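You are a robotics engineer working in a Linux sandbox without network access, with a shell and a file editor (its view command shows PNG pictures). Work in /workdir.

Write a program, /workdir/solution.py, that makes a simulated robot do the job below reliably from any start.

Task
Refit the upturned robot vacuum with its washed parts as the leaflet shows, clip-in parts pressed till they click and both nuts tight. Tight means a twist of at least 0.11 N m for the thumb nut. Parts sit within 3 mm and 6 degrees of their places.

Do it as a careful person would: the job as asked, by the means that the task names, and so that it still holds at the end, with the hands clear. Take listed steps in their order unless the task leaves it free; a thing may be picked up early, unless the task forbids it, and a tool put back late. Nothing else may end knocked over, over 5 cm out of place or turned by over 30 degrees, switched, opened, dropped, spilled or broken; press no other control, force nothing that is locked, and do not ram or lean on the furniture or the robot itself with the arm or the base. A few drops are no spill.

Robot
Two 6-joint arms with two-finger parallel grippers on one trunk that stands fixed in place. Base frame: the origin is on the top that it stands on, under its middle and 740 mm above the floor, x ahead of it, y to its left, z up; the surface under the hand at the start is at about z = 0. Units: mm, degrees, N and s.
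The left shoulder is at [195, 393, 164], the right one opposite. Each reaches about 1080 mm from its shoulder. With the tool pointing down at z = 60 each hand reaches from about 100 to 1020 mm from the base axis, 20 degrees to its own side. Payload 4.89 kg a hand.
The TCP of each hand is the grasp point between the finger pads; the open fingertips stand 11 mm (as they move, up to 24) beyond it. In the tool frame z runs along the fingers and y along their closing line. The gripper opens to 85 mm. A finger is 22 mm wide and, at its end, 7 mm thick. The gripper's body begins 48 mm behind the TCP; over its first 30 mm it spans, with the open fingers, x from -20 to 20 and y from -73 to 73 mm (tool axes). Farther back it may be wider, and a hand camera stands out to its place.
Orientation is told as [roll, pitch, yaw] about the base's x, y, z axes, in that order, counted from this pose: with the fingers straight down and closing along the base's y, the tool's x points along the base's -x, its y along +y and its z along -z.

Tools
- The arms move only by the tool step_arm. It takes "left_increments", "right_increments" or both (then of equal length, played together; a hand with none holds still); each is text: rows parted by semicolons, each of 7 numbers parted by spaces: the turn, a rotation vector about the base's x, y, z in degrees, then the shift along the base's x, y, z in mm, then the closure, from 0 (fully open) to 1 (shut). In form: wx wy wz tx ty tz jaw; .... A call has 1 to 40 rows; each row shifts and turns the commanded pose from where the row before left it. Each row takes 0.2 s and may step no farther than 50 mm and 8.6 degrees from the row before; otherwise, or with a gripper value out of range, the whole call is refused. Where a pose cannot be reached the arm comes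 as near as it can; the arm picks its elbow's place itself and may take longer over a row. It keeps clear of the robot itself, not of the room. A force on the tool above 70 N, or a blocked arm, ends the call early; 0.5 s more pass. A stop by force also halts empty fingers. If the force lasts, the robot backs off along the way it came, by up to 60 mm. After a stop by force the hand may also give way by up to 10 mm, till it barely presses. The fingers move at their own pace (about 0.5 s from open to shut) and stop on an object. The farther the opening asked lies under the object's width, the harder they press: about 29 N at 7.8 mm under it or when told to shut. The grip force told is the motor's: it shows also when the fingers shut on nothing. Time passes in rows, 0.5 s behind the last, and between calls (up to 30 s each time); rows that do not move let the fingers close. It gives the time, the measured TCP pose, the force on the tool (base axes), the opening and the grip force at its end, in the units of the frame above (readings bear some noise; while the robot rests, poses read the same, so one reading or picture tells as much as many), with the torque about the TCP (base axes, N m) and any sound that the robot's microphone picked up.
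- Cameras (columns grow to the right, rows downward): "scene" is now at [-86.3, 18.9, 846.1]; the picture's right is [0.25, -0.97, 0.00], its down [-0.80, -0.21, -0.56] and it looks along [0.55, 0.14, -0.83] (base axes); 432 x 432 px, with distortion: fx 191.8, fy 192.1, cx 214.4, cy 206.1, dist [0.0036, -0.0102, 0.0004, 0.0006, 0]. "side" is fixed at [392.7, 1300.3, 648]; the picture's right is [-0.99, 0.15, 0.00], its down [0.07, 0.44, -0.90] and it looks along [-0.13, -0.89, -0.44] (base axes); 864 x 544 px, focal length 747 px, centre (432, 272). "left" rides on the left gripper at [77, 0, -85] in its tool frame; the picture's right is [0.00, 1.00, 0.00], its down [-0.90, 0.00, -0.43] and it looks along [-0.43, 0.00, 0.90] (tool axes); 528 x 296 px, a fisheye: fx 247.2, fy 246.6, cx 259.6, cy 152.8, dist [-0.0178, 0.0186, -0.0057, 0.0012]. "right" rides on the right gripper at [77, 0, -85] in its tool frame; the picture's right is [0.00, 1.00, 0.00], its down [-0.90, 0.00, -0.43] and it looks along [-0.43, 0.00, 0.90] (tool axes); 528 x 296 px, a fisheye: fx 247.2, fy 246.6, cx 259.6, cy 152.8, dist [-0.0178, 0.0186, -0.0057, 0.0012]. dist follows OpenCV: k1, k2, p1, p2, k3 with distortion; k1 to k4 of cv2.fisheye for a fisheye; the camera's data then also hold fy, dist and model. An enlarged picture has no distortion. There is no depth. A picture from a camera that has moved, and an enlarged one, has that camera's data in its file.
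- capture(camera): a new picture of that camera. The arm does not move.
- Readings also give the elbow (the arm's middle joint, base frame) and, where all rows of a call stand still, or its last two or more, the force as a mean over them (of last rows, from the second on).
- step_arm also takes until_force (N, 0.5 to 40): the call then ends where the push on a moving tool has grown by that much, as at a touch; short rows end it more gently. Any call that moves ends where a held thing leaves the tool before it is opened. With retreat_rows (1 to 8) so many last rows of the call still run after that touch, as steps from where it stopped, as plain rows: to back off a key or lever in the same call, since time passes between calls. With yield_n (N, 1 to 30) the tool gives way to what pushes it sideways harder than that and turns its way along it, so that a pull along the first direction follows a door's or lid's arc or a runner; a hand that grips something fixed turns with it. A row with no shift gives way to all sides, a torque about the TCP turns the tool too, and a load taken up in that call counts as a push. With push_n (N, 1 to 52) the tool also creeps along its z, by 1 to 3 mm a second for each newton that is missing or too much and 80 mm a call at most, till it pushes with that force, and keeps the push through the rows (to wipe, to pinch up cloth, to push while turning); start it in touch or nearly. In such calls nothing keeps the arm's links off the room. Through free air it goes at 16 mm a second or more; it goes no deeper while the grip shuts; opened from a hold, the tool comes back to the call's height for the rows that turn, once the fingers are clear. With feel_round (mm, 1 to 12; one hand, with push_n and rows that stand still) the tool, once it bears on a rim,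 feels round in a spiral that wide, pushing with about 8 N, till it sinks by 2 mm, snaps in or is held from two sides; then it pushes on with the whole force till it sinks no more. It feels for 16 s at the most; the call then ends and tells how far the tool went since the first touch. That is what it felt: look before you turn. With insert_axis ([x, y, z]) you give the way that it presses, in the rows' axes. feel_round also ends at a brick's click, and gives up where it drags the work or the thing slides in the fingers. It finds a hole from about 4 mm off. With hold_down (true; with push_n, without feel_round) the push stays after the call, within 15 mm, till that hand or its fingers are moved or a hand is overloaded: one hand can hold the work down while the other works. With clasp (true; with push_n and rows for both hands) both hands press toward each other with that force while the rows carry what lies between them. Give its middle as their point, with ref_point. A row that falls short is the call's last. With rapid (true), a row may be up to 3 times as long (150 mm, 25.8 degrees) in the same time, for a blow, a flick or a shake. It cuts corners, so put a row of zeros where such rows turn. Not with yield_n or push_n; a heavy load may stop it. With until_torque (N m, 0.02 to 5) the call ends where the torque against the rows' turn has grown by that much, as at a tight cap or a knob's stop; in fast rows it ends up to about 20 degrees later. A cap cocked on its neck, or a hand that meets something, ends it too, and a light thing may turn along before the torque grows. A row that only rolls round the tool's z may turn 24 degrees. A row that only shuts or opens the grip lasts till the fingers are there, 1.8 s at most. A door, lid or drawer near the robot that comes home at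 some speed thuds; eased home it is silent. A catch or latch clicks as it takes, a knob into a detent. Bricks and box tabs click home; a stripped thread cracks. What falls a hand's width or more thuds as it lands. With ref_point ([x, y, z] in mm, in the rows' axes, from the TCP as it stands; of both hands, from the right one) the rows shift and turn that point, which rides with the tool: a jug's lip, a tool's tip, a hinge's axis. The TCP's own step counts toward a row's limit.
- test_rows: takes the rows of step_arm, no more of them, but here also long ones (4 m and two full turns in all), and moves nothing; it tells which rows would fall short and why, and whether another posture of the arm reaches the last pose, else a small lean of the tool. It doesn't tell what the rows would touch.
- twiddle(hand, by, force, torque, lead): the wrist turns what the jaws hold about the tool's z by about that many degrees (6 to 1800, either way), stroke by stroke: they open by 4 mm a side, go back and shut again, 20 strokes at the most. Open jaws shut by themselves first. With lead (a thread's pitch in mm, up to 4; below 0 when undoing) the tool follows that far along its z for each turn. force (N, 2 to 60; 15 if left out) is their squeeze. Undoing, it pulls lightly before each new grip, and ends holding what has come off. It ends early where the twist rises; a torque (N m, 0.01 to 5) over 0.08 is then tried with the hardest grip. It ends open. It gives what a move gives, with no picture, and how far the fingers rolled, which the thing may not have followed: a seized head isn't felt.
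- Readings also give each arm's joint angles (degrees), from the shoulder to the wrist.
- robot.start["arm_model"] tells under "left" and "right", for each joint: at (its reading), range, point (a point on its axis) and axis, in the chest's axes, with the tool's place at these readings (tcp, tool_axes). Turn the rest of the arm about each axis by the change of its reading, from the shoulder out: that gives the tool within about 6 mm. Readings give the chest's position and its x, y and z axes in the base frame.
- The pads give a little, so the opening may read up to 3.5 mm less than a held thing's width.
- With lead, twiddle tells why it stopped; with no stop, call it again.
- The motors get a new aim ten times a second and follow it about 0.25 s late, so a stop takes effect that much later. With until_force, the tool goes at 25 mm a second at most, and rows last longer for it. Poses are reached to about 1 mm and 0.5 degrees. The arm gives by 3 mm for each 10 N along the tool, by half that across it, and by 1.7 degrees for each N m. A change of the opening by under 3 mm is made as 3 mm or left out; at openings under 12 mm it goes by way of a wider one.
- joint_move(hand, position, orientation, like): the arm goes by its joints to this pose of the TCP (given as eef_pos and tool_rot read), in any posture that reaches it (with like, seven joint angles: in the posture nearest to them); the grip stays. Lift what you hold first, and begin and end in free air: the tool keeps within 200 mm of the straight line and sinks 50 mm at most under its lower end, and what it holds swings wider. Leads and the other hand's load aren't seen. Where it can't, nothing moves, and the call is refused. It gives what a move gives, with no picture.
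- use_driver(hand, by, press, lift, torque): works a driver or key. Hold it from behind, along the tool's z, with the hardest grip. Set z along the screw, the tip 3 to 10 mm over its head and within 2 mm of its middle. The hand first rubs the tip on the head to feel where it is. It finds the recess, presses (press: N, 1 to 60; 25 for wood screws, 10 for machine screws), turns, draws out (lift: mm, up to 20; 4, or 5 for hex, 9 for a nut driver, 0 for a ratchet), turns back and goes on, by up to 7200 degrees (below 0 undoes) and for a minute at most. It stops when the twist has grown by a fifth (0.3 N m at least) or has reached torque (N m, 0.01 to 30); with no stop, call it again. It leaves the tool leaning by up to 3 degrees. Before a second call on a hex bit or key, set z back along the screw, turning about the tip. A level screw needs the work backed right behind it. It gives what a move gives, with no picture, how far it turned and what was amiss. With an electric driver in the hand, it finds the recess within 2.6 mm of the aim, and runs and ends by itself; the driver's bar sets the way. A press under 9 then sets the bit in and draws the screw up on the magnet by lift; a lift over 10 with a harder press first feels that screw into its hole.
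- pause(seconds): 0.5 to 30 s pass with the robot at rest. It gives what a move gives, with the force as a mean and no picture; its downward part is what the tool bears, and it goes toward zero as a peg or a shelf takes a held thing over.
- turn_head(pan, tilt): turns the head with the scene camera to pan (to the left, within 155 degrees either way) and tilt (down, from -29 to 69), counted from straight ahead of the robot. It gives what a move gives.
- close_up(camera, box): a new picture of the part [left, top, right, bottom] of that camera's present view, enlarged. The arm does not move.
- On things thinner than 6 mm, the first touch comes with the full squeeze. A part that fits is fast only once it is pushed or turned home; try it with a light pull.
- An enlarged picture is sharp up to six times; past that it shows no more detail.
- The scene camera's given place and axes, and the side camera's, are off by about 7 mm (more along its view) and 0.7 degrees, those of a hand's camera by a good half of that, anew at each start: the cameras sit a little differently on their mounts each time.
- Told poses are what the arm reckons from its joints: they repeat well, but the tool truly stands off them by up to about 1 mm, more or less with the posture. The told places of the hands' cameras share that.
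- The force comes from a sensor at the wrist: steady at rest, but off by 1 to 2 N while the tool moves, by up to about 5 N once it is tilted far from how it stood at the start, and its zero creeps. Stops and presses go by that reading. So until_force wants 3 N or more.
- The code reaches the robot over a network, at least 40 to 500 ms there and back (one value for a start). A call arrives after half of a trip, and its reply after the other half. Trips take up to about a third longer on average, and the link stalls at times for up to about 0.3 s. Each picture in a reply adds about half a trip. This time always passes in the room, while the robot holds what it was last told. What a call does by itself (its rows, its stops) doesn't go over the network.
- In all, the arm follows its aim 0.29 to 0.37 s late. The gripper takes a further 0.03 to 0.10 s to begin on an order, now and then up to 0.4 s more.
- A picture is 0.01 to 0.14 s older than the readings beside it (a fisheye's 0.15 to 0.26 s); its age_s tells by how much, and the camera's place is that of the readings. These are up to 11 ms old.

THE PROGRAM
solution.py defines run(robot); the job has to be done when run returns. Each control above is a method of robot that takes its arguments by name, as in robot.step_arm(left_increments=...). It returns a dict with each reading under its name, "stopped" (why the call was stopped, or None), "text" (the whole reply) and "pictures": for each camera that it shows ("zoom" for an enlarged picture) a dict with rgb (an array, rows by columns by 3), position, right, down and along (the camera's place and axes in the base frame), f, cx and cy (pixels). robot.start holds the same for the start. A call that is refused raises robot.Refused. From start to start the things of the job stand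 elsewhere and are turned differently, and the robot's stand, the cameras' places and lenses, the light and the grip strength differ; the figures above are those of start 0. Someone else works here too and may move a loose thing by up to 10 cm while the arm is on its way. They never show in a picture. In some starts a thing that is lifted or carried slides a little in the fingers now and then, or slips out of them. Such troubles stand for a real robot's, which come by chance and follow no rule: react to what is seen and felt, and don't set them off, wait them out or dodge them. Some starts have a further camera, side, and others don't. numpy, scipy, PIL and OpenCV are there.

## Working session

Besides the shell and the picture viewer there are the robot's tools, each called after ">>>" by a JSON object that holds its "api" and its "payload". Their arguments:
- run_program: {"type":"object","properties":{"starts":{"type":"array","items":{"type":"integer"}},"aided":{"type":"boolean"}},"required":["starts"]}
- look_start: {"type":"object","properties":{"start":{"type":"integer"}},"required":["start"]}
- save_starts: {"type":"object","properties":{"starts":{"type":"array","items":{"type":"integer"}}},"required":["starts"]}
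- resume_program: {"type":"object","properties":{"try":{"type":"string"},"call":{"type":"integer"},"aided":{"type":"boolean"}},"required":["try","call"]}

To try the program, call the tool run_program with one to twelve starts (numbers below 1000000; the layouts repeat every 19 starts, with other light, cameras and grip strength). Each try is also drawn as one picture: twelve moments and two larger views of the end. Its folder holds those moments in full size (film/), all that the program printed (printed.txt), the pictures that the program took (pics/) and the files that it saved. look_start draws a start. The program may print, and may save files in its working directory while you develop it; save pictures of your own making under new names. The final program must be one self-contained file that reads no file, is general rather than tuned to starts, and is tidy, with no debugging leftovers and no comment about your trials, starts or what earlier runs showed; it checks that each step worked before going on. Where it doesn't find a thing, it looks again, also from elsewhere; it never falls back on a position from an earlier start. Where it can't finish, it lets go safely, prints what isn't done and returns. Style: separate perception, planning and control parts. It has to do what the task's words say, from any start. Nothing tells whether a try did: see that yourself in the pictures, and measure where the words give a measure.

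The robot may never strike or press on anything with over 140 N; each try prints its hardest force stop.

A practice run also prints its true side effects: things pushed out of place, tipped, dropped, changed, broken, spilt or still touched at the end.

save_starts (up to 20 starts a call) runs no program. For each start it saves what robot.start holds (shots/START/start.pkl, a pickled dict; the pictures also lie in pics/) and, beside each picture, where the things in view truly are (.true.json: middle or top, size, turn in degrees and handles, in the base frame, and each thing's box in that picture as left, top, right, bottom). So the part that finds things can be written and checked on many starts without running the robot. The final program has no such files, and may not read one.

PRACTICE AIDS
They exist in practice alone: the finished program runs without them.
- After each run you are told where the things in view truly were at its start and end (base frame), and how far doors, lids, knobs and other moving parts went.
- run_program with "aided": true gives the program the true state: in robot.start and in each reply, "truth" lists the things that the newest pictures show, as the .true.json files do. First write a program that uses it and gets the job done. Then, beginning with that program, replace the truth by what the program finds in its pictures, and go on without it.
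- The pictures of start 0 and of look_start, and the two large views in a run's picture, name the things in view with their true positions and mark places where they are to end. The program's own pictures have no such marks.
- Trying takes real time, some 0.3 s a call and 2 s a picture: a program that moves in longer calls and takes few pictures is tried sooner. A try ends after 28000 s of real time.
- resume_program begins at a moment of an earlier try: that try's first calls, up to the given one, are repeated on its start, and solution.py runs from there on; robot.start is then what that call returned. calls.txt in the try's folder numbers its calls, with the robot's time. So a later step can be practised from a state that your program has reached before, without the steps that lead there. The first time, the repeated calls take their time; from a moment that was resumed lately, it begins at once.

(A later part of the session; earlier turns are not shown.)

```bash
cd /workdir && grep -n "^#3[3-7][0-9] " runs/015_start0/log.txt | cut -c1-200 | sed -n 1,60p; grep -o -i "sound[^|]*|" runs/015_start*/log.txt | sort | uniq -c | head -20; grep -i -c "click" runs/015_start*/log.txt
```

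```text
659:#330 step_arm {'right_increments': '10 rows .. 0.0 -0.0 0.0 0.800; 0.0 0.0 0.0 0.0 -0.0 0.0 0.800'}
661:#331 close_up {'camera': 'right', 'box': [109, 0, 409, 295]}
663:#332 step_arm {'right_increments': '5 rows .. -0.0 0.0 0.0 0.800; 0.0 0.0 0.0 -0.0 0.0 0.0 0.800'}
665:#333 step_arm {'right_increments': '-0.0 -0.4 -0.0 -0.9 0.0 0.0 0.800; -0.0 -0.0 -0.0 0.0 0.0 0.0 0.800'}
667:#334 step_arm {'right_increments': '20 rows .. .0 0.0 -1.5 0.800; 0.0 0.0 0.0 -0.0 0.0 -1.5 0.800', 'until_force': 6}
669:#335 step_arm {'right_increments': '18 rows .. 0 0.0 -1.0 0.800; 0.0 -0.0 -0.0 0.0 0.0 -1.0 0.800', 'until_force': 30}
671:#336 step_arm {'right_increments': '0.0 0.0 0.0 0.0 0.0 0.0 0.635; 0.0 0.0 0.0 0.0 0.0 0.0 0.635'}
673:#337 step_arm {'right_increments': '6 rows .. 0.0 0.0 0.0 0.635; 0.0 -0.0 -0.0 0.0 0.0 0.0 0.635'}
675:#338 step_arm {'right_increments': '0.0 -0.0 -0.0 0.0 0.0 30.0 0.176; 0.0 -0.0 -0.0 0.0 0.0 0.0 0.176; 0.0 -0.0 -0.0 0.0 0.0 0.0 0.176'}
677:#339 close_up {'camera': 'right', 'box': [130, 15, 388, 274]}
679:#340 test_rows {'right_increments': '-0.0 -0.0 0.2 -145.7 190.0 -13.2 0.612; -0.0 -0.0 0.0 -0.0 -0.0 -39.2 0.612; -0.0 -0.0 0.0 -0.0 -0.0 -72.0 0.612; -0.0 -0.0 0.0 -0.0 -0.0 107.5 0.612'}
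681:#341 step_arm {'right_increments': '11 rows .. 0.0 -0.0 0.294; -0.0 -0.0 0.0 -0.0 -0.0 -0.0 0.294'}
683:#342 close_up {'camera': 'right', 'box': [192, 80, 327, 215]}
685:#343 close_up {'camera': 'right', 'box': [44, 0, 474, 295]}
687:#344 test_rows {'right_increments': '-0.0 -0.0 0.0 2.3 4.3 -16.7 0.600; -0.0 -0.0 0.0 0.0 -0.0 -55.0 0.600'}
689:#345 step_arm {'right_increments': '17 rows ..  -0.0 -3.0 0.600; -0.0 -0.0 0.0 0.0 -0.0 0.0 0.600', 'until_force': 5}
691:#346 close_up {'camera': 'right', 'box': [207, 151, 310, 254]}
693:#347 step_arm {'right_increments': '0.0 0.0 0.0 0.0 0.0 0.0 0.824; 0.0 0.0 0.0 0.0 0.0 0.0 0.824'}
695:#348 step_arm {'right_increments': '5 rows .. 0 -0.0 0.0 0.824; -0.0 -0.0 0.0 0.0 -0.0 0.0 0.824'}
697:#349 test_rows {'right_increments': '0.0 0.0 0.0 0.0 0.0 87.2 0.824; -0.0 -0.0 -0.2 162.9 -372.3 19.0 0.824; -0.0 -0.0 0.0 -20.0 0.1 -51.3 0.824'}
699:#350 step_arm {'right_increments': '17 rows ..  0.0 -0.0 0.824; -0.0 -0.0 0.0 -0.0 0.0 -0.0 0.824'}
701:#351 close_up {'camera': 'right', 'box': [105, 0, 412, 295]}
703:#352 step_arm {'right_increments': '5 rows .. 0 -0.0 0.0 0.824; -0.0 -0.0 0.0 0.0 -0.0 0.0 0.824'}
705:#353 step_arm {'right_increments': '15 rows .. -0.0 -1.5 0.824; -0.0 -0.0 0.0 0.0 -0.0 -1.5 0.824', 'until_force': 6}
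707:#354 twiddle {'hand': 'right', 'by': 1800, 'force': 15, 'torque': 0.15, 'lead': 1.25}
709:#355 twiddle {'hand': 'right', 'by': 1800, 'force': 15, 'torque': 0.15, 'lead': 1.25}
711:#356 twiddle {'hand': 'right', 'by': 1800, 'force': 15, 'torque': 0.15, 'lead': 1.25}
713:#357 step_arm {'right_increments': '0.0 0.0 0.0 0.0 0.0 0.0 0.659; 0.0 0.0 0.0 0.0 0.0 0.0 0.659'}
715:#358 step_arm {'right_increments': '6 rows .. .0 0.0 0.0 0.659; -0.0 -0.0 -0.0 0.0 0.0 0.0 0.659'}
717:#359 step_arm {'right_increments': '-0.0 -0.0 -0.0 0.0 0.0 30.0 0.176; -0.0 -0.0 -0.0 0.0 0.0 0.0 0.176; -0.0 -0.0 -0.0 0.0 0.0 0.0 0.176'}
719:#360 close_up {'camera': 'right', 'box': [136, 13, 380, 257]}
721:#361 test_rows {'right_increments': '5 rows .. 0.0 -72.0 0.612; 0.0 0.0 -0.0 0.0 -0.0 107.6 0.612'}
723:#362 step_arm {'right_increments': '15 rows .. 0 -0.0 0.0 0.294; -0.0 0.0 -0.0 0.0 -0.0 0.0 0.294'}
725:#363 close_up {'camera': 'right', 'box': [191, 81, 326, 216]}
727:#364 close_up {'camera': 'right', 'box': [43, 0, 474, 295]}
729:#365 test_rows {'right_increments': '-0.0 0.0 -0.0 2.5 4.2 -16.6 0.600; -0.0 0.0 -0.0 -0.0 -0.0 -55.0 0.600'}
731:#366 step_arm {'right_increments': '17 rows .. 0.0 -3.0 0.600; -0.0 0.0 -0.0 -0.0 -0.0 -0.0 0.600', 'until_force': 5}
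733:#367 close_up {'camera': 'right', 'box': [207, 150, 310, 253]}
735:#368 step_arm {'right_increments': '0.0 0.0 0.0 0.0 0.0 0.0 0.824; 0.0 0.0 0.0 0.0 0.0 0.0 0.824'}
737:#369 step_arm {'right_increments': '5 rows .. 0.0 -0.0 0.824; -0.0 0.0 -0.0 -0.0 -0.0 -0.0 0.824'}
739:#370 test_rows {'right_increments': '0.0 -0.0 0.0 0.0 0.0 87.2 0.824; -0.0 0.0 -0.1 171.2 -152.2 19.5 0.824; -0.0 0.0 -0.0 -20.0 0.0 -51.0 0.824'}
741:#371 step_arm {'right_increments': '12 rows .. 0.0 -0.0 0.824; -0.0 0.0 -0.0 -0.0 -0.0 -0.0 0.824'}
743:#372 close_up {'camera': 'right', 'box': [105, 0, 412, 295]}
745:#373 step_arm {'right_increments': '5 rows .. -0.0 -0.0 0.824; 0.0 0.0 -0.0 -0.0 -0.0 -0.0 0.824'}
747:#374 step_arm {'right_increments': '15 rows .. -0.0 -1.5 0.824; 0.0 0.0 -0.0 -0.0 -0.0 -1.5 0.824', 'until_force': 6}
749:#375 twiddle {'hand': 'right', 'by': 1800, 'force': 15, 'torque': 0.15, 'lead': 1.25}
751:#376 step_arm {'right_increments': '0.0 0.0 0.0 0.0 0.0 0.0 0.659; 0.0 0.0 0.0 0.0 0.0 0.0 0.659'}
753:#377 step_arm {'right_increments': '6 rows .. 0 0.0 0.0 0.0 0.659; 0.0 0.0 0.0 0.0 0.0 0.0 0.659'}
755:#378 close_up {'camera': 'right', 'box': [65, 0, 452, 295]}
757:#379 test_rows {'right_increments': '-4.7 14.9 5.5 -194.9 -318.1 -161.9 0.682; -0.0 -0.0 0.0 0.0 -0.0 -15.0 0.682; -0.0 -0.0 0.0 0.0 -0.0 -72.0 0.682; -0.0 -0.0 0.0 0.0 -0.0 107.3 0.682'}
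runs/015_start0/log.txt:0
runs/015_start1/log.txt:0
runs/015_start4/log.txt:0
```

```bash
cd /workdir && sed -n '705,712p;747,750p' runs/015_start0/log.txt | cut -c1-1500; echo; grep -o "heard: [^|]*" runs/015_start*/log.txt | sort | uniq -c; grep -n "heard" runs/015_start*/log.txt | cut -c1-60
```

```text
#353 step_arm {'right_increments': '15 rows .. -0.0 -1.5 0.824; -0.0 -0.0 0.0 0.0 -0.0 -1.5 0.824', 'until_force': 6}
   -> time: 663.4 | left_eef_pos: [-49.3, 311.3, 499.6] | left_tool_rot: [0.1, -0.1, -74.8] | left_wrist_force: [0.2, 0.4, -0.3] | left_wrist_torque: [-0.03, 0.02, 0.0] | left_grip_width: 70.6 | left_grip_force: 0.0 | left_joint angles: [75.1, -45.1, 0.0, 90.0, 45.1, 90.1, 0.4] | left_elbow: [-24.0, 708.9, 464.0] | right_eef_pos: [451.8, 11.1, 117.5] | right_tool_rot: [0.2, 0.6, -0.4] | right_wrist_force: [-0.3, -0.1, 0.2] | right_wrist_torque: [0.05, 0.11, -0.01] | right_grip_width: 24.5 | right_grip_force: 24.3 | right_joint angles: [34.2, 18.5, 0.0, 103.3, 121.4, 89.5, 34.6] | right_elbow: [168.0, -337.8, 567.0] | right joints allow a turn about the tool's z of: [140.0, -210.0] | chest position: [0.1, 0.1, 164.0] | chest axes: [[1.0, 0.0, 0.0], [0.0, 1.0, 0.0], [0.0, 0.0, 1.0]] | head pan, tilt: [14.4, 55.6] | stopped in row 7 (right hand): the force on the tool changed by as much as was asked; the commanded pose now lies on the row's line, as far along as the tool got
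#354 twiddle {'hand': 'right', 'by': 1800, 'force': 15, 'torque': 0.15, 'lead': 1.25}
   -> time: 725.6 | left_eef_pos: [-49.3, 311.3, 499.6] | left_tool_rot: [0.1, -0.1, -74.8] | left_wrist_force: [0.4, 0.4, -0.2] | left_mean force: [0.39, 0.42, -0.47] | left_wrist_torque: [-0.04, 0.04, 0.01] | left_grip_width: 70.6 | left_grip_force: 0.1 | left_joint angles: [75.1, -45.1, 0.0, 90.0, 45.1, 90.1, 0.4] | left_elbow: [-24.0, 708.9, 464.0] | right_eef_pos: [449.1, 11.1, 115.3] | right_tool_rot: [0.0, 0.8, -120.2] | right_wrist_force: [1.2, -1.9, 0.5] | right_mean force: [1.01, -1.71, 0.45] | right_wrist_torque: [0.31, 0.16, 0.01] | right_grip_width: 37.1 | right_grip_force: 0.1 | right_joint angles: [34.5, 18.1, 0.0, 104.6, 123.4, 89.7, 154.7] | right_elbow: [164.9, -340.1, 568.1] | chest position: [0.1, 0.1, 164.0] | chest axes: [[1.0, 0.0, 0.0], [0.0, 1.0, 0.0], [0.0, 0.0, 1.0]] | head pan, tilt: [14.4, 55.6] | fingers rolled: 1020.0 | strokes: 7
#355 twiddle {'hand': 'right', 'by': 1800, 'force': 15, 'torque': 0.15, 'lead': 1.25}
   -> time: 794.9 | left_eef_pos: [-49.3, 311.3, 499.6] | left_tool_rot: [0.1, -0.1, -74.8] | left_wrist_force: [0.5, 0.2, -0.4] | left_mean force: [0.51, 0.45, -0.42] | left_wrist_torque: [-0.03, 0.08, 0.0] | left_grip_width: 70.6 | left_grip_force: 0.1 | left_joint angles: [75.1, -45.1, 0.0, 90.0, 45.1, 90.1, 0.4] | left_elbow: [-24.0, 708.9, 464.0] | right_eef_pos: [448.9, 10.9, 111.9] | right_tool_rot: [1.0, 0.8, -120.6] | right_wrist_force: [0.4, -0.4, 0.4] | right_mean force: [0.53, -0.48, 0.34] | right_wrist_torque: [0.09, 0.05, 0.0] | right_grip_width: 35.3 | right_grip_force: 0.1 | right_joint angles: [34.9, 18.3, 0.0, 105.1, 124.6, 90.6, 155.4] | right_elbow: [165.0, -338.1, 567.9] | chest position: [0.1, 0.1, 164.0] | chest axes: [[1.0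, 0.0, 0.0], [0.0, 1.0, 0.0], [0.0, 0.0, 1.0]] | head pan, tilt: [14.4, 55.6] | fingers rolled: 1080.0 | strokes: 7
#356 twiddle {'hand': 'right', 'by': 1800, 'force': 15, 'torque': 0.15, 'lead': 1.25}
   -> time: 819.7 | left_eef_pos: [-49.3, 311.3, 499.6] | left_tool_rot: [0.1, -0.1, -74.8] | left_wrist_force: [0.6, 0.4, -0.5] | left_mean force: [0.47, 0.5, -0.47] | left_wrist_torque: [-0.05, 0.07, 0.0] | left_grip_width: 70.6 | left_grip_force: 0.0 | left_joint angles: [75.1, -45.1, 0.0, 90.0, 45.1, 90.1, 0.4] | left_elbow: [-24.0, 708.9, 464.0] | right_eef_pos: [448.6, 10.1, 111.1] | right_tool_rot: [1.0, -0.4, -59.6] | right_wrist_force: [1.1, -1.1, 0.0] | right_mean force: [0.77, -1.14, 0.09] | right_wrist_torque: [0.19, 0.16, -0.01] | right_grip_width: 35.6 | right_grip_force: 0.0 | right_joint angles: [34.7, 18.3, 0.0, 105.2, 124.5, 90.4, 94.3] | right_elbow: [166.0, -338.0, 567.0] | chest position: [0.1, 0.1, 164.0] | chest axes: [[1.0, 0.0, 0.0], [0.0, 1.0, 0.0], [0.0, 0.0, 1.0]] | head pan, tilt: [14.4, 55.6] | fingers rolled: 128.0 | strokes: 3 | stopped: the twist at the wrist rose to the torque asked for
#374 step_arm {'right_increments': '15 rows .. -0.0 -1.5 0.824; 0.0 0.0 -0.0 -0.0 -0.0 -1.5 0.824', 'until_force': 6}
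   -> time: 845.4 | left_eef_pos: [-49.3, 311.3, 499.6] | left_tool_rot: [0.1, -0.1, -74.8] | left_wrist_force: [0.5, 0.2, -0.4] | left_wrist_torque: [-0.02, 0.06, 0.0] | left_grip_width: 70.6 | left_grip_force: 0.2 | left_joint angles: [75.1, -45.1, 0.0, 90.0, 45.1, 90.1, 0.4] | left_elbow: [-24.0, 708.9, 464.0] | right_eef_pos: [452.1, 188.8, 118.7] | right_tool_rot: [-0.2, 1.1, -0.3] | right_wrist_force: [0.1, -1.7, 0.7] | right_wrist_torque: [0.26, 0.11, -0.01] | right_grip_width: 24.5 | right_grip_force: 25.3 | right_joint angles: [46.3, 36.2, 0.0, 75.5, 110.8, 89.4, 46.6] | right_elbow: [228.0, -234.0, 506.9] | right joints allow a turn about the tool's z of: [120.0, -220.0] | chest position: [0.1, 0.1, 164.0] | chest axes: [[1.0, 0.0, 0.0], [0.0, 1.0, 0.0], [0.0, 0.0, 1.0]] | head pan, tilt: [14.4, 55.6] | stopped in row 7 (right hand): the force on the tool changed by as much as was asked; the commanded pose now lies on the row's line, as far along as the tool got
#375 twiddle {'hand': 'right', 'by': 1800, 'force': 15, 'torque': 0.15, 'lead': 1.25}
   -> time: 848.6 | left_eef_pos: [-49.4, 311.2, 499.6] | left_tool_rot: [0.1, -0.1, -74.8] | left_wrist_force: [0.2, 0.9, 0.1] | left_wrist_torque: [-0.12, 0.02, 0.0] | left_grip_width: 70.6 | left_grip_force: 0.0 | left_joint angles: [75.1, -45.1, 0.0, 90.0, 45.1, 90.1, 0.3] | left_elbow: [-24.0, 708.9, 464.0] | right_eef_pos: [499.8, 181.7, 237.6] | right_tool_rot: [3.8, -10.6, -5.1] | right_wrist_force: [5.2, -3.3, 3.9] | right_wrist_torque: [0.26, 0.58, 0.06] | right_grip_width: 67.7 | right_grip_force: 0.4 | right_joint angles: [45.4, 30.1, 0.0, 70.8, 110.6, 95.7, 49.6] | right_elbow: [205.1, -264.1, 532.0] | the right forearm leant on something, up to 81 N | chest position: [0.1, 0.1, 164.0] | chest axes: [[1.0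, 0.0001, -0.0001], [-0.0001, 1.0, 0.0], [0.0001, 0.0, 1.0]] | head pan, tilt: [14.4, 55.6] | heard: pop, pop, thud, thud, thud, thud | stops so far: 1, the hardest at 448 N | stopped: the force on the tool passed its limit at 448 N (the readings are from after the stop); the commanded pose is now the measured one | fingers rolled: 0.0 | strokes: 1

      1 runs/015_start0/log.txt:heard: pop, pop, thud, thud, thud, thud 
      1 runs/015_start0/log.txt:heard: snap
      2 runs/015_start0/log.txt:heard: snap 
      1 runs/015_start0/log.txt:heard: thud, thud, thud, thud 
      2 runs/015_start1/log.txt:heard: snap
      5 runs/015_start1/log.txt:heard: snap 
      1 runs/015_start4/log.txt:heard: snap
      4 runs/015_start4/log.txt:heard: snap 
runs/015_start0/log.txt:132:   -> time: 116.0 | left_eef_pos
runs/015_start0/log.txt:348:   -> time: 326.9 | left_eef_pos
runs/015_start0/log.txt:594:   -> time: 569.1 | left_eef_pos
runs/015_start0/log.txt:750:   -> time: 848.6 | left_eef_pos
runs/015_start0/log.txt:752:   -> time: 850.0 | left_eef_pos
runs/015_start1/log.txt:166:   -> time: 130.7 | left_eef_pos
runs/015_start1/log.txt:422:   -> time: 394.9 | left_eef_pos
runs/015_start1/log.txt:626:   -> time: 592.1 | left_eef_pos
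runs/015_start1/log.txt:670:   -> time: 631.4 | left_eef_pos
runs/015_start1/log.txt:706:   -> time: 666.6 | left_eef_pos
runs/015_start1/log.txt:854:   -> time: 826.6 | left_eef_pos
runs/015_start1/log.txt:890:   -> time: 860.1 | left_eef_pos
runs/015_start4/log.txt:196:   -> time: 152.6 | left_eef_pos
runs/015_start4/log.txt:392:   -> time: 372.7 | left_eef_pos
runs/015_start4/log.txt:584:   -> time: 585.3 | left_eef_pos
runs/015_start4/log.txt:620:   -> time: 620.5 | left_eef_pos
runs/015_start4/log.txt:872:   -> time: 1158.2 | left_eef_po
```

```bash
cd /workdir && sed -n '140,330p' runs/015_start1/printed.txt | cut -c1-200
```

```text
  [65] anchor [360.  100.4   0.6  -0.1] tilt 0.0 s0.93 n242 c0.80
  over the seat [ 0.16  0.02 -0.05 -0.16  0.26  0.02]
  lowered True #254 [ 0.6 -0.3  0.7 -0.2  0.3  0. ] [0.3, -0.1, 1.4] clicks 0 36.0
  pressed True #255 [1.  0.7 0.6 0.  0.1 0. ] [-0.3, 0.2, 1.5] clicks 0 36.0
  [66] seated pleated filter [265.9  70.8  35.1 178.9] tilt 0.2 s0.79 n39 c0.80
  seated off [-0.06 -3.82  7.51 -0.14 -0.16 -1.05]
== foam filter (-94, 26, 27) #260 t=487
  [67] rough foam filter [ 419.3 -133.2    4.4    0. ] tilt 0.1 s0.97 n86 c0.87
  [68] spot foam filter [ 422.9 -131.8    4.3    0.3] tilt 0.1 s1.00 n80 c0.94
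  tool [ 422.9 -131.8   67.3   90.3] lean 0 right
  [69] between foam filter [ 423.2 -132.3    4.4    1.2] tilt 0.0 s0.03 n2 c0.22
  not between the fingers -0.03320415552803979
  [70] spot foam filter [ 397.2 -157.8    4.4   33.4] tilt 0.0 s0.17 n15 c0.36
  [71] spot foam filter [ 398.9 -206.4    4.4    0.2] tilt 0.1 s0.96 n59 c0.66
  [72] spot foam filter [ 398.8 -206.7    4.4    0.3] tilt 0.1 s1.00 n80 c0.91
  tool [ 398.8 -206.7   67.4   90.3] lean 0 right
  [73] between foam filter [ 398.8 -206.2    4.3    0.3] tilt 0.1 s0.97 n67 c0.69
  width 28.5 grip 5.1 slack [ 0.72 -0.67 -0.3 ] force [-0.2, 0.4, 3.0]
  [74] held foam filter [267.  162.8  93.5 179.8] tilt 3.6 s0.68 n37 c0.78
  in hand moved [-16.43  -0.2   24.29  -0.02  -3.48  -0.16] width 28.5
  [75] anchor [359.8 100.3   0.5  -0.1] tilt 0.0 s0.88 n226 c0.80
  over the seat [ 0.45 -0.6   0.33  0.28  0.03 -0.13]
  lowered True #287 [ 0.8  0.1 25.9  0.3  0.  -0.1] [-0.3, 0.1, 0.0] clicks 0 28.5
  pressed False #288 [ 0.5  0.6  9.9  0.5 -0.1 -0.1] [0.8, 1.9, 5.3] clicks 0 28.5
  touched True #292 [ 0.5 -0.3 27.2 -0.1 -0.4  0. ] [-0.1, -0.3, 0.2] clicks 0 8.1
  pushed False #293 [ 0.2 -0.5 12.6 -0.  -0.4  0. ] [-0.6, -2.6, 7.8] clicks 0 8.1
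  [76] seated foam filter [266.1 125.6  28.3 179.9] tilt 0.1 s0.37 n18 c0.80
  seated off [ 0.25 -0.85  0.79  0.06  0.05  0.  ]
== dust lid (-94, 0, 62.0) #296 t=556
  [77] rough dust lid [ 499.2 -283.6    4.3    0.6] tilt 0.1 s0.92 n79 c0.95
  [78] spot dust lid [ 504.1 -280.8    2.6    0.4] tilt 0.0 s1.00 n67 c0.69
  tool [ 504.1 -280.8   29.9   90.4] lean 0 right
  [79] between dust lid [ 504.2 -281.1    1.8    0.5] tilt 0.0 s0.94 n53 c0.63
  width 54.0 grip 35.8 slack [ 0.28 -0.25  0.77] force [-0.1, -0.1, 1.2]
  [80] held dust lid [265.2 120.7 111.6 179.4] tilt 0.2 s1.00 n45 c0.66
  in hand moved [-0.06  0.39  0.01 -0.02 -0.03  0.19] width 54.0
  [81] anchor [359.9 100.6   0.3  -0. ] tilt 0.0 s0.81 n137 c0.80
  over the seat [ 0.31  0.59 -0.2   0.03 -0.08 -0.08]
  lowered True #312 [-0.1 -0.7  4.3 -0.4  0.  -0.1] [0.2, 0.1, -0.1] clicks 0 54.0
  pressed False #313 [-0.2  0.2 -2.5 -0.6 -0.1 -0.1] [-4.0, -6.3, 25.2] clicks 0 54.0
  [82] seated dust lid [ 265.9  100.6   59.4 -179.7] tilt 0.3 s1.00 n73 c0.80
  seated off [-0.04  0.02 -2.94  0.25  0.08  0.35]
== castor (127, 0, 49.6) #318 t=599
  [83] rough castor [ 329.3 -219.2    4.1    0. ] tilt 0.0 s1.00 n58 c0.56
  [84] spot castor [ 333.8 -216.9    4.     0. ] tilt 0.0 s0.98 n58 c0.55
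  tool [ 333.8 -216.9   46.  -180. ] lean 0 right
  [85] between castor [ 334.1 -217.2    3.7    0. ] tilt 0.0 s0.99 n52 c0.33
  width 27.9 grip 43.6 slack [0.44 0.06 0.27] force [-0.5, -0.1, 0.7]
  [86] held castor [507.2 100.4 111.6  -0.1] tilt 0.1 s1.00 n37 c0.64
  in hand moved [-0.21  0.4   0.01  0.01 -0.    0.  ] width 27.9
  [87] anchor [360.5 100.7   0.3  -0. ] tilt 0.0 s0.96 n199 c0.80
  over the seat [-0.38 -0.31 -0.12 -0.11 -0.   -0.09]
  lowered True #334 [ 0.1 -0.1  0.9 -0.1 -0.  -0.1] [0.2, -0.3, 0.6] clicks 0 27.9
  pressed True #335 [ 0.4 -0.1 -0.4 -0.  -0.  -0.1] [-0.4, -0.6, 1.5] clicks 0 27.9
  [88] seated castor [487.8 100.4  49.2  -0. ] tilt 0.3 s0.97 n49 c0.80
  seated off [ 0.35 -0.27 -0.62 -0.09 -0.25  0.  ]
== side brush (89, -89, 66.0) #339 t=637
  [89] rough side brush [386.5 337.1   4.1   2.5] tilt 0.0 s0.93 n57 c0.70
  [90] spot side brush [391.6 335.5   4.2   2.7] tilt 0.0 s0.99 n65 c0.47
  tool [ 391.6  335.5   34.4 -177.3] lean 0 right
  [91] between side brush [391.8 335.6   4.4   2.6] tilt 0.0 s0.98 n62 c0.43
  width 26.1 grip 43.4 slack [-0.41  0.16 -0.32] force [0.4, -0.3, 0.1]
  [92] held side brush [468.9  11.4 132.2  -0.1] tilt 0.1 s0.99 n41 c0.55
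  in hand moved [-0.17  0.38 -0.01 -0.01  0.01  0.  ] width 26.1
  [93] anchor [360.5 100.5   0.8  -0. ] tilt 0.0 s0.88 n264 c0.80
  over the seat [-0.44 -0.11  0.33  0.11 -0.09 -0.06]
  lowered True #352 [-0.1  0.2 -0.6  0.1 -0.1 -0.1] [0.4, 0.0, 0.6] clicks 0 26.1
  pressed True #353 [-0.   0.3 -0.6  0.1 -0.2 -0.1] [0.4, 0.1, 1.3] clicks 0 26.1
  [94] seated side brush [449.1  11.5  66.3   0.2] tilt 0.2 s0.95 n58 c0.80
  seated off [-0.3   0.06 -0.42  0.02 -0.19  0.26]
== side brush (89, 89, 66.0) #357 t=672
  [95] rough side brush [471.  340.3   4.1   2.5] tilt 0.0 s0.81 n52 c0.65
  [96] spot side brush [476.6 339.1   4.2   2.6] tilt 0.0 s0.99 n65 c0.40
  tool [ 476.6  339.1   34.5 -177.4] lean 0 right
  [97] between side brush [476.6 339.3   4.5   2.6] tilt 0.0 s1.00 n63 c0.62
  width 26.1 grip 35.4 slack [-0.59  0.14 -0.35] force [-0.3, -0.4, -0.3]
  [98] held side brush [468.7 189.2 131.7  -0.1] tilt 0.3 s0.99 n41 c0.57
  in hand moved [ 0.37  0.29  0.02  0.01  0.05 -0.02] width 26.1
  [99] anchor [360.1 100.8   0.6  -0. ] tilt 0.0 s0.92 n273 c0.80
  over the seat [ 0.09 -0.33 -0.18 -0.21 -0.15 -0.05]
  lowered True #370 [ 0.3 -0.3 -0.1 -0.2 -0.1 -0. ] [-0.3, -0.3, 0.7] clicks 0 26.1
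  pressed True #371 [ 0.2  0.1 -1.2 -0.  -0.1 -0. ] [-0.3, -0.2, 1.4] clicks 0 26.1
  [100] seated side brush [449.7 189.7  66.3  -0.4] tilt 0.3 s0.95 n57 c0.80
  seated off [ 0.58  0.01 -0.33  0.06 -0.25 -0.37]
== thumb nut (89, -89, 80.5) #375 t=706
  [101] rough thumb nut [312.3 355.5   4.4  -0. ] tilt 0.0 s0.94 n42 c0.85
  [102] spot thumb nut [315.7 354.5   4.7  -0. ] tilt 0.0 s0.63 n30 c0.53
  [103] spot thumb nut [315.7 354.4   4.7  -0. ] tilt 0.0 s0.93 n44 c0.89
  tool [315.7 354.4  31.  180. ] lean 0 right
  [104] between thumb nut [315.4 354.1   5.3  -0. ] tilt 0.0 s0.61 n29 c0.35
  width 24.9 grip 38.9 slack [ 0.34  0.06 -1.11] force [0.3, 0.0, 0.2]
  [105] held thumb nut [467.6  11.9 133.   -0.1] tilt 1.1 s0.90 n26 c0.38
  in hand moved [ 1.38  0.43 -1.25  0.09 -1.36  0.01] width 24.9
  [106] anchor [360.2 100.7   0.2  -0. ] tilt 0.0 s0.89 n278 c0.80
  over the seat [ 0.33 -0.47  0.22  0.11 -0.06 -0.08]
  lowered True #389 [ 0.  -0.4 12.6  0.1 -0.1 -0.1] [-0.4, 0.1, 0.1] clicks 0 24.9
  STOPPED the grip shut on nothing
{'stopped': 'the grip shut on nothing', 'time': 748.3, 'fingers rolled': 120.0, 'strokes': 2, 'pictures': {}}
  twiddled #390 [-0.4 -0.4 10.9  1.5  0.4 59.6] [0.2, 0.2, -0.7] clicks 0 0.0
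  [107] seated thumb nut [448.2  10.3  82.   -0. ] tilt 0.2 s0.46 n22 c0.80
  seated off [-0.98 -1.35  1.4  -0.02 -0.18 -0.  ]
== thumb nut (89, 89, 80.5) #394 t=754
  [108] rough thumb nut [314.1 314.1   4.3   0. ] tilt 0.0 s0.87 n40 c0.63
  [109] spot thumb nut [317.7 312.5   4.7  -0. ] tilt 0.0 s0.62 n29 c0.52
  [110] spot thumb nut [317.8 312.3   4.7  -0. ] tilt 0.0 s0.93 n44 c0.91
  tool [ 317.8  312.3   31.  -180. ] lean 0 right
  [111] between thumb nut [317.3 311.9   5.3  -0. ] tilt 0.0 s0.61 n29 c0.39
  width 24.9 grip 38.4 slack [ 0.82 -0.66  0.03] force [0.1, -0.9, 2.2]
  [112] held thumb nut [467.5 189.7 134.2  -0.1] tilt 0.6 s0.92 n27 c0.36
  in hand moved [ 1.34  0.38 -1.59 -0.02 -0.78  0.01] width 24.9
  [113] anchor [360.7 100.6   0.4   0. ] tilt 0.0 s0.95 n292 c0.80
  over the seat [ 0.   -0.36  0.51 -0.18  0.02 -0.15]
  lowered True #408 [-0.2 -0.3 12.5 -0.1  0.  -0.2] [-0.4, 0.3, 0.7] clicks 0 24.9
  STOPPED the grip shut on nothing
{'stopped': 'the grip shut on nothing', 'time': 795.2, 'fingers rolled': 100.0, 'strokes': 2, 'pictures': {}}
  twiddled #409 [-1.4 -0.3 10.   0.7  0.2 79.7] [-0.5, -0.3, -0.2] clicks 0 0.0
  [114] seated thumb nut [449.2 187.2  84.3   0. ] tilt 0.2 s0.54 n26 c0.80
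  seated off [-0.44 -2.47  3.32 -0.15  0.04 -0.  ]
== mop disc (-79, -97, 48.75) #413 t=800
  [115] rough mop disc [ 328.9 -139.     4.1    0. ] tilt 0.0 s0.94 n80 c0.87
  [116] spot mop disc [ 333.  -137.     4.1    0. ] tilt 0.0 s0.95 n81 c0.83
  tool [ 333.  -137.    54.4 -180. ] lean 0 right
  [117] between mop disc [ 333.3 -137.     4.1    0. ] tilt 0.0 s0.93 n54 c0.71
  width 18.0 grip 35.1 slack [-0.2  -0.21  0.15] force [-0.2, 0.0, 0.0]
  [118] held mop disc [301.3   3.8 112.2   0.2] tilt 0.2 s0.95 n42 c0.64
  in hand moved [-0.26  0.21 -0.01 -0.    0.01 -0.  ] width 18.0
  [119] anchor [360.5 100.2   0.6   0.1] tilt 0.0 s0.83 n108 c0.80
  over the seat [ 0.01 -0.08  0.59  0.2   0.11  0.13]
  lowered True #426 [0.3 0.3 1.9 0.2 0.1 0.1] [-0.2, 0.3, 0.9] clicks 0 18.0
  pressed True #427 [0.4 0.3 0.6 0.2 0.  0.1] [-0.1, -0.1, 1.0] clicks 0 18.0
  [120] seated mop disc [281.6   3.6  50.1   0.1] tilt 0.1 s0.97 n71 c0.80
  seated off [-0.01  0.54  0.74  0.07 -0.01  0.  ]
== mop disc (-79, 97, 48.75) #431 t=832
  [121] rough mop disc [ 329.7 -299.6    4.2    0. ] tilt 0.0 s0.88 n64 c0.70
  [122] spot mop disc [ 334.5 -297.     4.3   -0. ] tilt 0.0 s0.85 n73 c0.77
  tool [ 334.5 -297.    54.6 -180. ] lean 0 right
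  [123] between mop disc [ 334.3 -296.9    4.1    0. ] tilt 0.0 s0.96 n59 c0.62
  width 18.0 grip 31.2 slack [ 0.41  0.5  -0.02] force [-0.1, -0.8, 0.2]
  [124] held mop disc [301.4 197.3 112.1   0.1] tilt 0.1 s0.95 n44 c0.64
  in hand moved [-0.29  0.08 -0.01  0.01 -0.02  0.  ] width 18.0
  [125] anchor [360.6 100.4   0.5  -0.1] tilt 0.0 s0.87 n107 c0.80
  over the seat [-0.43 -0.71  0.07  0.09  0.08  0.17]
  lowered True #444 [-0.3 -0.2  1.9  0.1  0.1  0.2] [0.3, 0.1, 0.8] clicks 0 18.0
  pressed True #445 [ 0.3 -0.2  0.1  0.1  0.1  0.2] [0.0, -0.1, 1.2] clicks 0 18.0
  [126] seated mop disc [281.7 197.4  50.3  -0.1] tilt 0.0 s0.98 n72 c0.80
  seated off [-0.01 -0.09  0.98  0.01 -0.01 -0.  ]
== mop pad (-79, -97, 74) #449 t=865
  [127] rough mop pad [ 242.1 -175.1    4.4   -0. ] tilt 0.0 s0.75 n88 c0.87
  [128] spot mop pad [ 246.5 -172.6    4.3    0. ] tilt 0.0 s0.84 n98 c0.65
  tool [ 246.5 -172.6   26.5  180. ] lean 0 right
  [129] between mop pad [ 246.3 -172.5    4.    -0. ] tilt 0.1 s0.83 n89 c0.47
  width 54.0 grip 43.6 slack [0.2  0.19 0.24] force [0.0, -0.4, 0.5]
  [130] held mop pad [281.   23.8 122.4  90. ] tilt 0.2 s0.81 n69 c0.58
  in hand moved [-0.31  0.28  0.03  0.02  0.12  0.  ] width 54.0
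  [131] anchor [360.7 100.5   0.9  -0.3] tilt 0.0 s0.83 n138 c0.80
  over the seat [-0.31  0.2   0.22 -0.22 -0.02  0.26]
  lowered True #462 [-0.1  0.2  0.4 -0.2  0.1  0.3] [0.0, -0.1, 0.7] clicks 0 54.0
  pressed True #463 [ 0.1  0.4  0.3 -0.2  0.1  0.3] [0.5, -0.1, 1.7] clicks 0 54.0
  [132] seated mop pad [281.3   4.   75.2  89.7] tilt 0.1 s0.86 n101 c0.80
  seated off [ 0.07  0.14  0.29  0.09 -0.05  0.  ]
== mop pad (-79, 97, 74) #467 t=898
  [133] rough mop pad [ 242.6 -264.9    4.6   -0. ] tilt 0.0 s0.79 n92 c0.59
  [134] spot mop pad [ 247.2 -262.6    4.4    0. ] tilt 0.0 s0.87 n101 c0.77
  tool [ 247.2 -262.6   26.7  150. ] lean 0 left
  [135] between mop pad [ 247.4 -262.6    4.1  150. ] tilt 0.0 s0.84 n85 c0.38
  width 54.0 grip 43.2 slack [ 0.24 -0.14 -0.02] force [0.2, 0.9, 0.7]
  [136] held mop pad [282.9 217.3 122.  -90.1] tilt 0.1 s0.79 n67 c0.80
  in hand moved [ 0.57  0.03  0.09 -0.01  0.15  0.  ] width 54.0
  [137] anchor [360.3 100.3   0.2  -0. ] tilt 0.0 s0.90 n177 c0.80
  over the seat [ 0.54 -0.11 -0.22  0.35 -0.39  0.41]
  lowered True #496 [ 0.5 -0.3  0.9  0.3 -0.2  0.4] [0.6, 0.4, 1.2] clicks 0 54.0
  pressed True #497 [ 0.8 -0.5  0.7  0.2  0.1  0.3] [1.2, 0.8, 1.5] clicks 0 54.0
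  [138] seated mop pad [282.4 197.3  74.4 -90. ] tilt 0.1 s0.88 n103 c0.80
  seated off [ 1.1  -0.09  0.17  0.08  0.04 -0.  ]
```

```bash
cd /workdir && for s in 0 1 4; do echo start $s; grep -B1 "heard: snap" runs/015_start$s/log.txt | grep "^#" | cut -c1-140;  grep "^==" runs/015_start$s/printed.txt | tr '\n' ';' ; echo; done; sed -n '1,20p' runs/015_start0/printed.txt | cut -c1-200; ls runs/015_start0 | grep -v "^n[0-9]"
```

```text
start 0
#66 step_arm {'right_increments': '18 rows ..  0.0 -1.0 0.541; -0.0 -0.0 -0.0 0.0 0.0 -1.0 0.541', 'until_force': 30}
#174 step_arm {'right_increments': '18 rows .. 0 0.0 -1.0 0.894; -0.0 -0.0 0.0 0.0 0.0 -1.0 0.894', 'until_force': 30}
#297 step_arm {'right_increments': '18 rows .. 0 0.0 -1.0 0.776; 0.0 -0.0 -0.0 0.0 0.0 -1.0 0.776', 'until_force': 30}
== battery pack (78, 0, 24) #11 t=20;== battery cover (78, 0, 62.0) #49 t=82;== green roller (-21, 0, 48.5) #70 t=121;== orange roller (21, 0, 48.5) #113 t=199;== roller guard (0, 0, 62.0) #137 t=246;== drive module (0, -112, 39.4) #156 t=282;== drive module (0, 112, 39.4) #179 t=334;== dust cup (-94, 0, 24) #199 t=372;== pleated filter (-94, -26, 27) #218 t=408;== foam filter (-94, 26, 27) #239 t=454;== dust lid (-94, 0, 62.0) #261 t=500;== castor (127, 0, 49.6) #282 t=540;== side brush (89, -89, 66.0) #301 t=574;== side brush (89, 89, 66.0) #320 t=608;== thumb nut (89, -89, 80.5) #339 t=642;== thumb nut (89, 89, 80.5) #360 t=824;== mop disc (-79, -97, 48.75) #378 t=852;== mop disc (-79, 97, 48.75) #396 t=884;== mop pad (-79, -97, 74) #415 t=919;== mop pad (-79, 97, 74) #434 t=953;
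start 1
#83 step_arm {'right_increments': '18 rows .. .0 0.0 -1.0 0.541; 0.0 0.0 -0.0 0.0 0.0 -1.0 0.541', 'until_force': 30}
#211 step_arm {'right_increments': '18 rows .. 0.0 0.0 -1.0 0.894; 0.0 0.0 0.0 0.0 0.0 -1.0 0.894', 'until_force': 30}
#313 step_arm {'right_increments': '18 rows .. 0.0 0.0 -1.0 0.471; 0.0 0.0 0.0 0.0 0.0 -1.0 0.471', 'until_force': 30}
#335 step_arm {'right_increments': '18 rows .. 0.0 0.0 -1.0 0.776; 0.0 0.0 0.0 0.0 0.0 -1.0 0.776', 'until_force': 30}
#353 step_arm {'right_increments': '18 rows .. .0 0.0 -1.0 0.800; 0.0 -0.0 0.0 0.0 0.0 -1.0 0.800', 'until_force': 30}
#427 step_arm {'right_increments': '18 rows .. 0 0.0 -1.0 0.894; 0.0 -0.0 -0.0 0.0 0.0 -1.0 0.894', 'until_force': 30}
#445 step_arm {'right_increments': '18 rows .. 0.0 0.0 -1.0 0.894; 0.0 0.0 0.0 0.0 0.0 -1.0 0.894', 'until_force': 30}
== battery pack (78, 0, 24) #11 t=18;== battery cover (78, 0, 62.0) #46 t=81;== green roller (-21, 0, 48.5) #87 t=136;== orange roller (21, 0, 48.5) #110 t=186;== roller guard (0, 0, 62.0) #154 t=274;== drive module (0, -112, 39.4) #173 t=311;== drive module (0, 112, 39.4) #196 t=364;== dust cup (-94, 0, 24) #216 t=402;== pleated filter (-94, -26, 27) #238 t=443;== foam filter (-94, 26, 27) #260 t=487;== dust lid (-94, 0, 62.0) #296 t=556;== castor (127, 0, 49.6) #318 t=599;== side brush (89, -89, 66.0) #339 t=637;== side brush (89, 89, 66.0) #357 t=672;== thumb nut (89, -89, 80.5) #375 t=706;== thumb nut (89, 89, 80.5) #394 t=754;== mop disc (-79, -97, 48.75) #413 t=800;== mop disc (-79, 97, 48.75) #431 t=832;== mop pad (-79, -97, 74) #449 t=865;== mop pad (-79, 97, 74) #467 t=898;
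start 4
#98 step_arm {'right_increments': '18 rows .. .0 0.0 -1.0 0.765; 0.0 -0.0 0.0 0.0 0.0 -1.0 0.765', 'until_force': 30}
#196 step_arm {'right_increments': '18 rows .. 0.0 0.0 -1.0 0.894; 0.0 0.0 0.0 0.0 0.0 -1.0 0.894', 'until_force': 30}
#292 step_arm {'right_increments': '18 rows .. .0 0.0 -1.0 0.471; -0.0 0.0 0.0 0.0 0.0 -1.0 0.471', 'until_force': 30}
#310 step_arm {'right_increments': '18 rows .. 0 0.0 -1.0 0.776; 0.0 -0.0 -0.0 0.0 0.0 -1.0 0.776', 'until_force': 30}
#436 step_arm {'right_increments': '18 rows .. 0 0.0 -1.0 0.894; 0.0 -0.0 -0.0 0.0 0.0 -1.0 0.894', 'until_force': 30}
== battery pack (78, 0, 24) #11 t=19;== battery cover (78, 0, 62.0) #44 t=80;== green roller (-21, 0, 48.5) #102 t=158;== orange roller (21, 0, 48.5) #123 t=208;== roller guard (0, 0, 62.0) #161 t=288;== drive module (0, -112, 39.4) #180 t=328;== drive module (0, 112, 39.4) #201 t=380;== dust cup (-94, 0, 24) #221 t=418;== pleated filter (-94, -26, 27) #239 t=456;== foam filter (-94, 26, 27) #257 t=496;== dust lid (-94, 0, 62.0) #278 t=551;== castor (127, 0, 49.6) #296 t=590;== side brush (89, -89, 66.0) #314 t=626;== side brush (89, 89, 66.0) #332 t=662;== thumb nut (89, -89, 80.5) #350 t=697;== thumb nut (89, 89, 80.5) #371 t=893;== mop disc (-79, -97, 48.75) #400 t=1089;== mop disc (-79, 97, 48.75) #422 t=1130;== mop pad (-79, -97, 74) #440 t=1164;== mop pad (-79, 97, 74) #468 t=1181;
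  [1] vacuum [363.9 103.5   4.8  -0.1] tilt 0.2 s0.87 n502 c0.80
== battery pack (78, 0, 24) #11 t=20
  [2] rough battery pack [279.2 524.1   4.3 170.7] tilt 0.1 s0.87 n104 c0.86
  [3] calibration [363.2 100.1   5.9  -0.2] tilt 0.3 s0.97 n550 c0.80
  [4] calibration [364.3  99.1   5.3  -0.1] tilt 0.3 s0.98 n530 c0.80
  [5] calibration [362.8 103.6   5.3  -0.1] tilt 0.4 s0.98 n457 c0.80
  [6] calibration [359.4 104.8   5.2  -0.1] tilt 0.5 s0.94 n527 c0.80
  [7] calibration [357.3 102.1   5.8  -0.2] tilt 0.5 s0.97 n542 c0.80
right mount [-4.3  -1.77  5.06  0.32  0.28  0.02] vacuum [360.  100.4   0.2  -0.1] strays 0.16
  [8] spot battery pack [281.8 527.9   4.8 170.7] tilt 0.0 s0.99 n82 c0.53
  tool [279.8 515.9  67.7  80.7] lean 30 right
  [9] between battery pack [281.4 527.6   5.  170.4] tilt 0.0 s0.98 n43 c0.64
  width 6.1 grip 27.9 slack [-0.13 -0.27 -0.6 ] force [-0.9, 0.1, 0.9]
  [10] held battery pack [438.2 121.2 111.7  -0.3] tilt 0.3 s1.00 n32 c0.41
  in hand moved [-0.59 -0.04  0.   -0.01 -0.09  0.04] width 6.1
  [11] anchor [360.4 100.3   0.1  -0.1] tilt 0.0 s0.97 n250 c0.80
  over the seat [-0.38  0.18 -0.34  0.29 -0.1  -0.16]
  lowered True #44 [ 0.1 -0.1  1.1  0.1  0.1 -0.3] [0.1, -1.3, 0.0] clicks 0 6.1
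  pressed True #45 [ 0.3  0.2  1.1 -0.  -0.  -0.2] [0.1, -1.4, 0.8] clicks 0 6.1
  [12] seated battery pack [439.   99.2  28.3  -0.3] tilt 0.7 s0.97 n82 c0.80
calls.txt
film
film.png
log.txt
pics
printed.txt
solution.py
```

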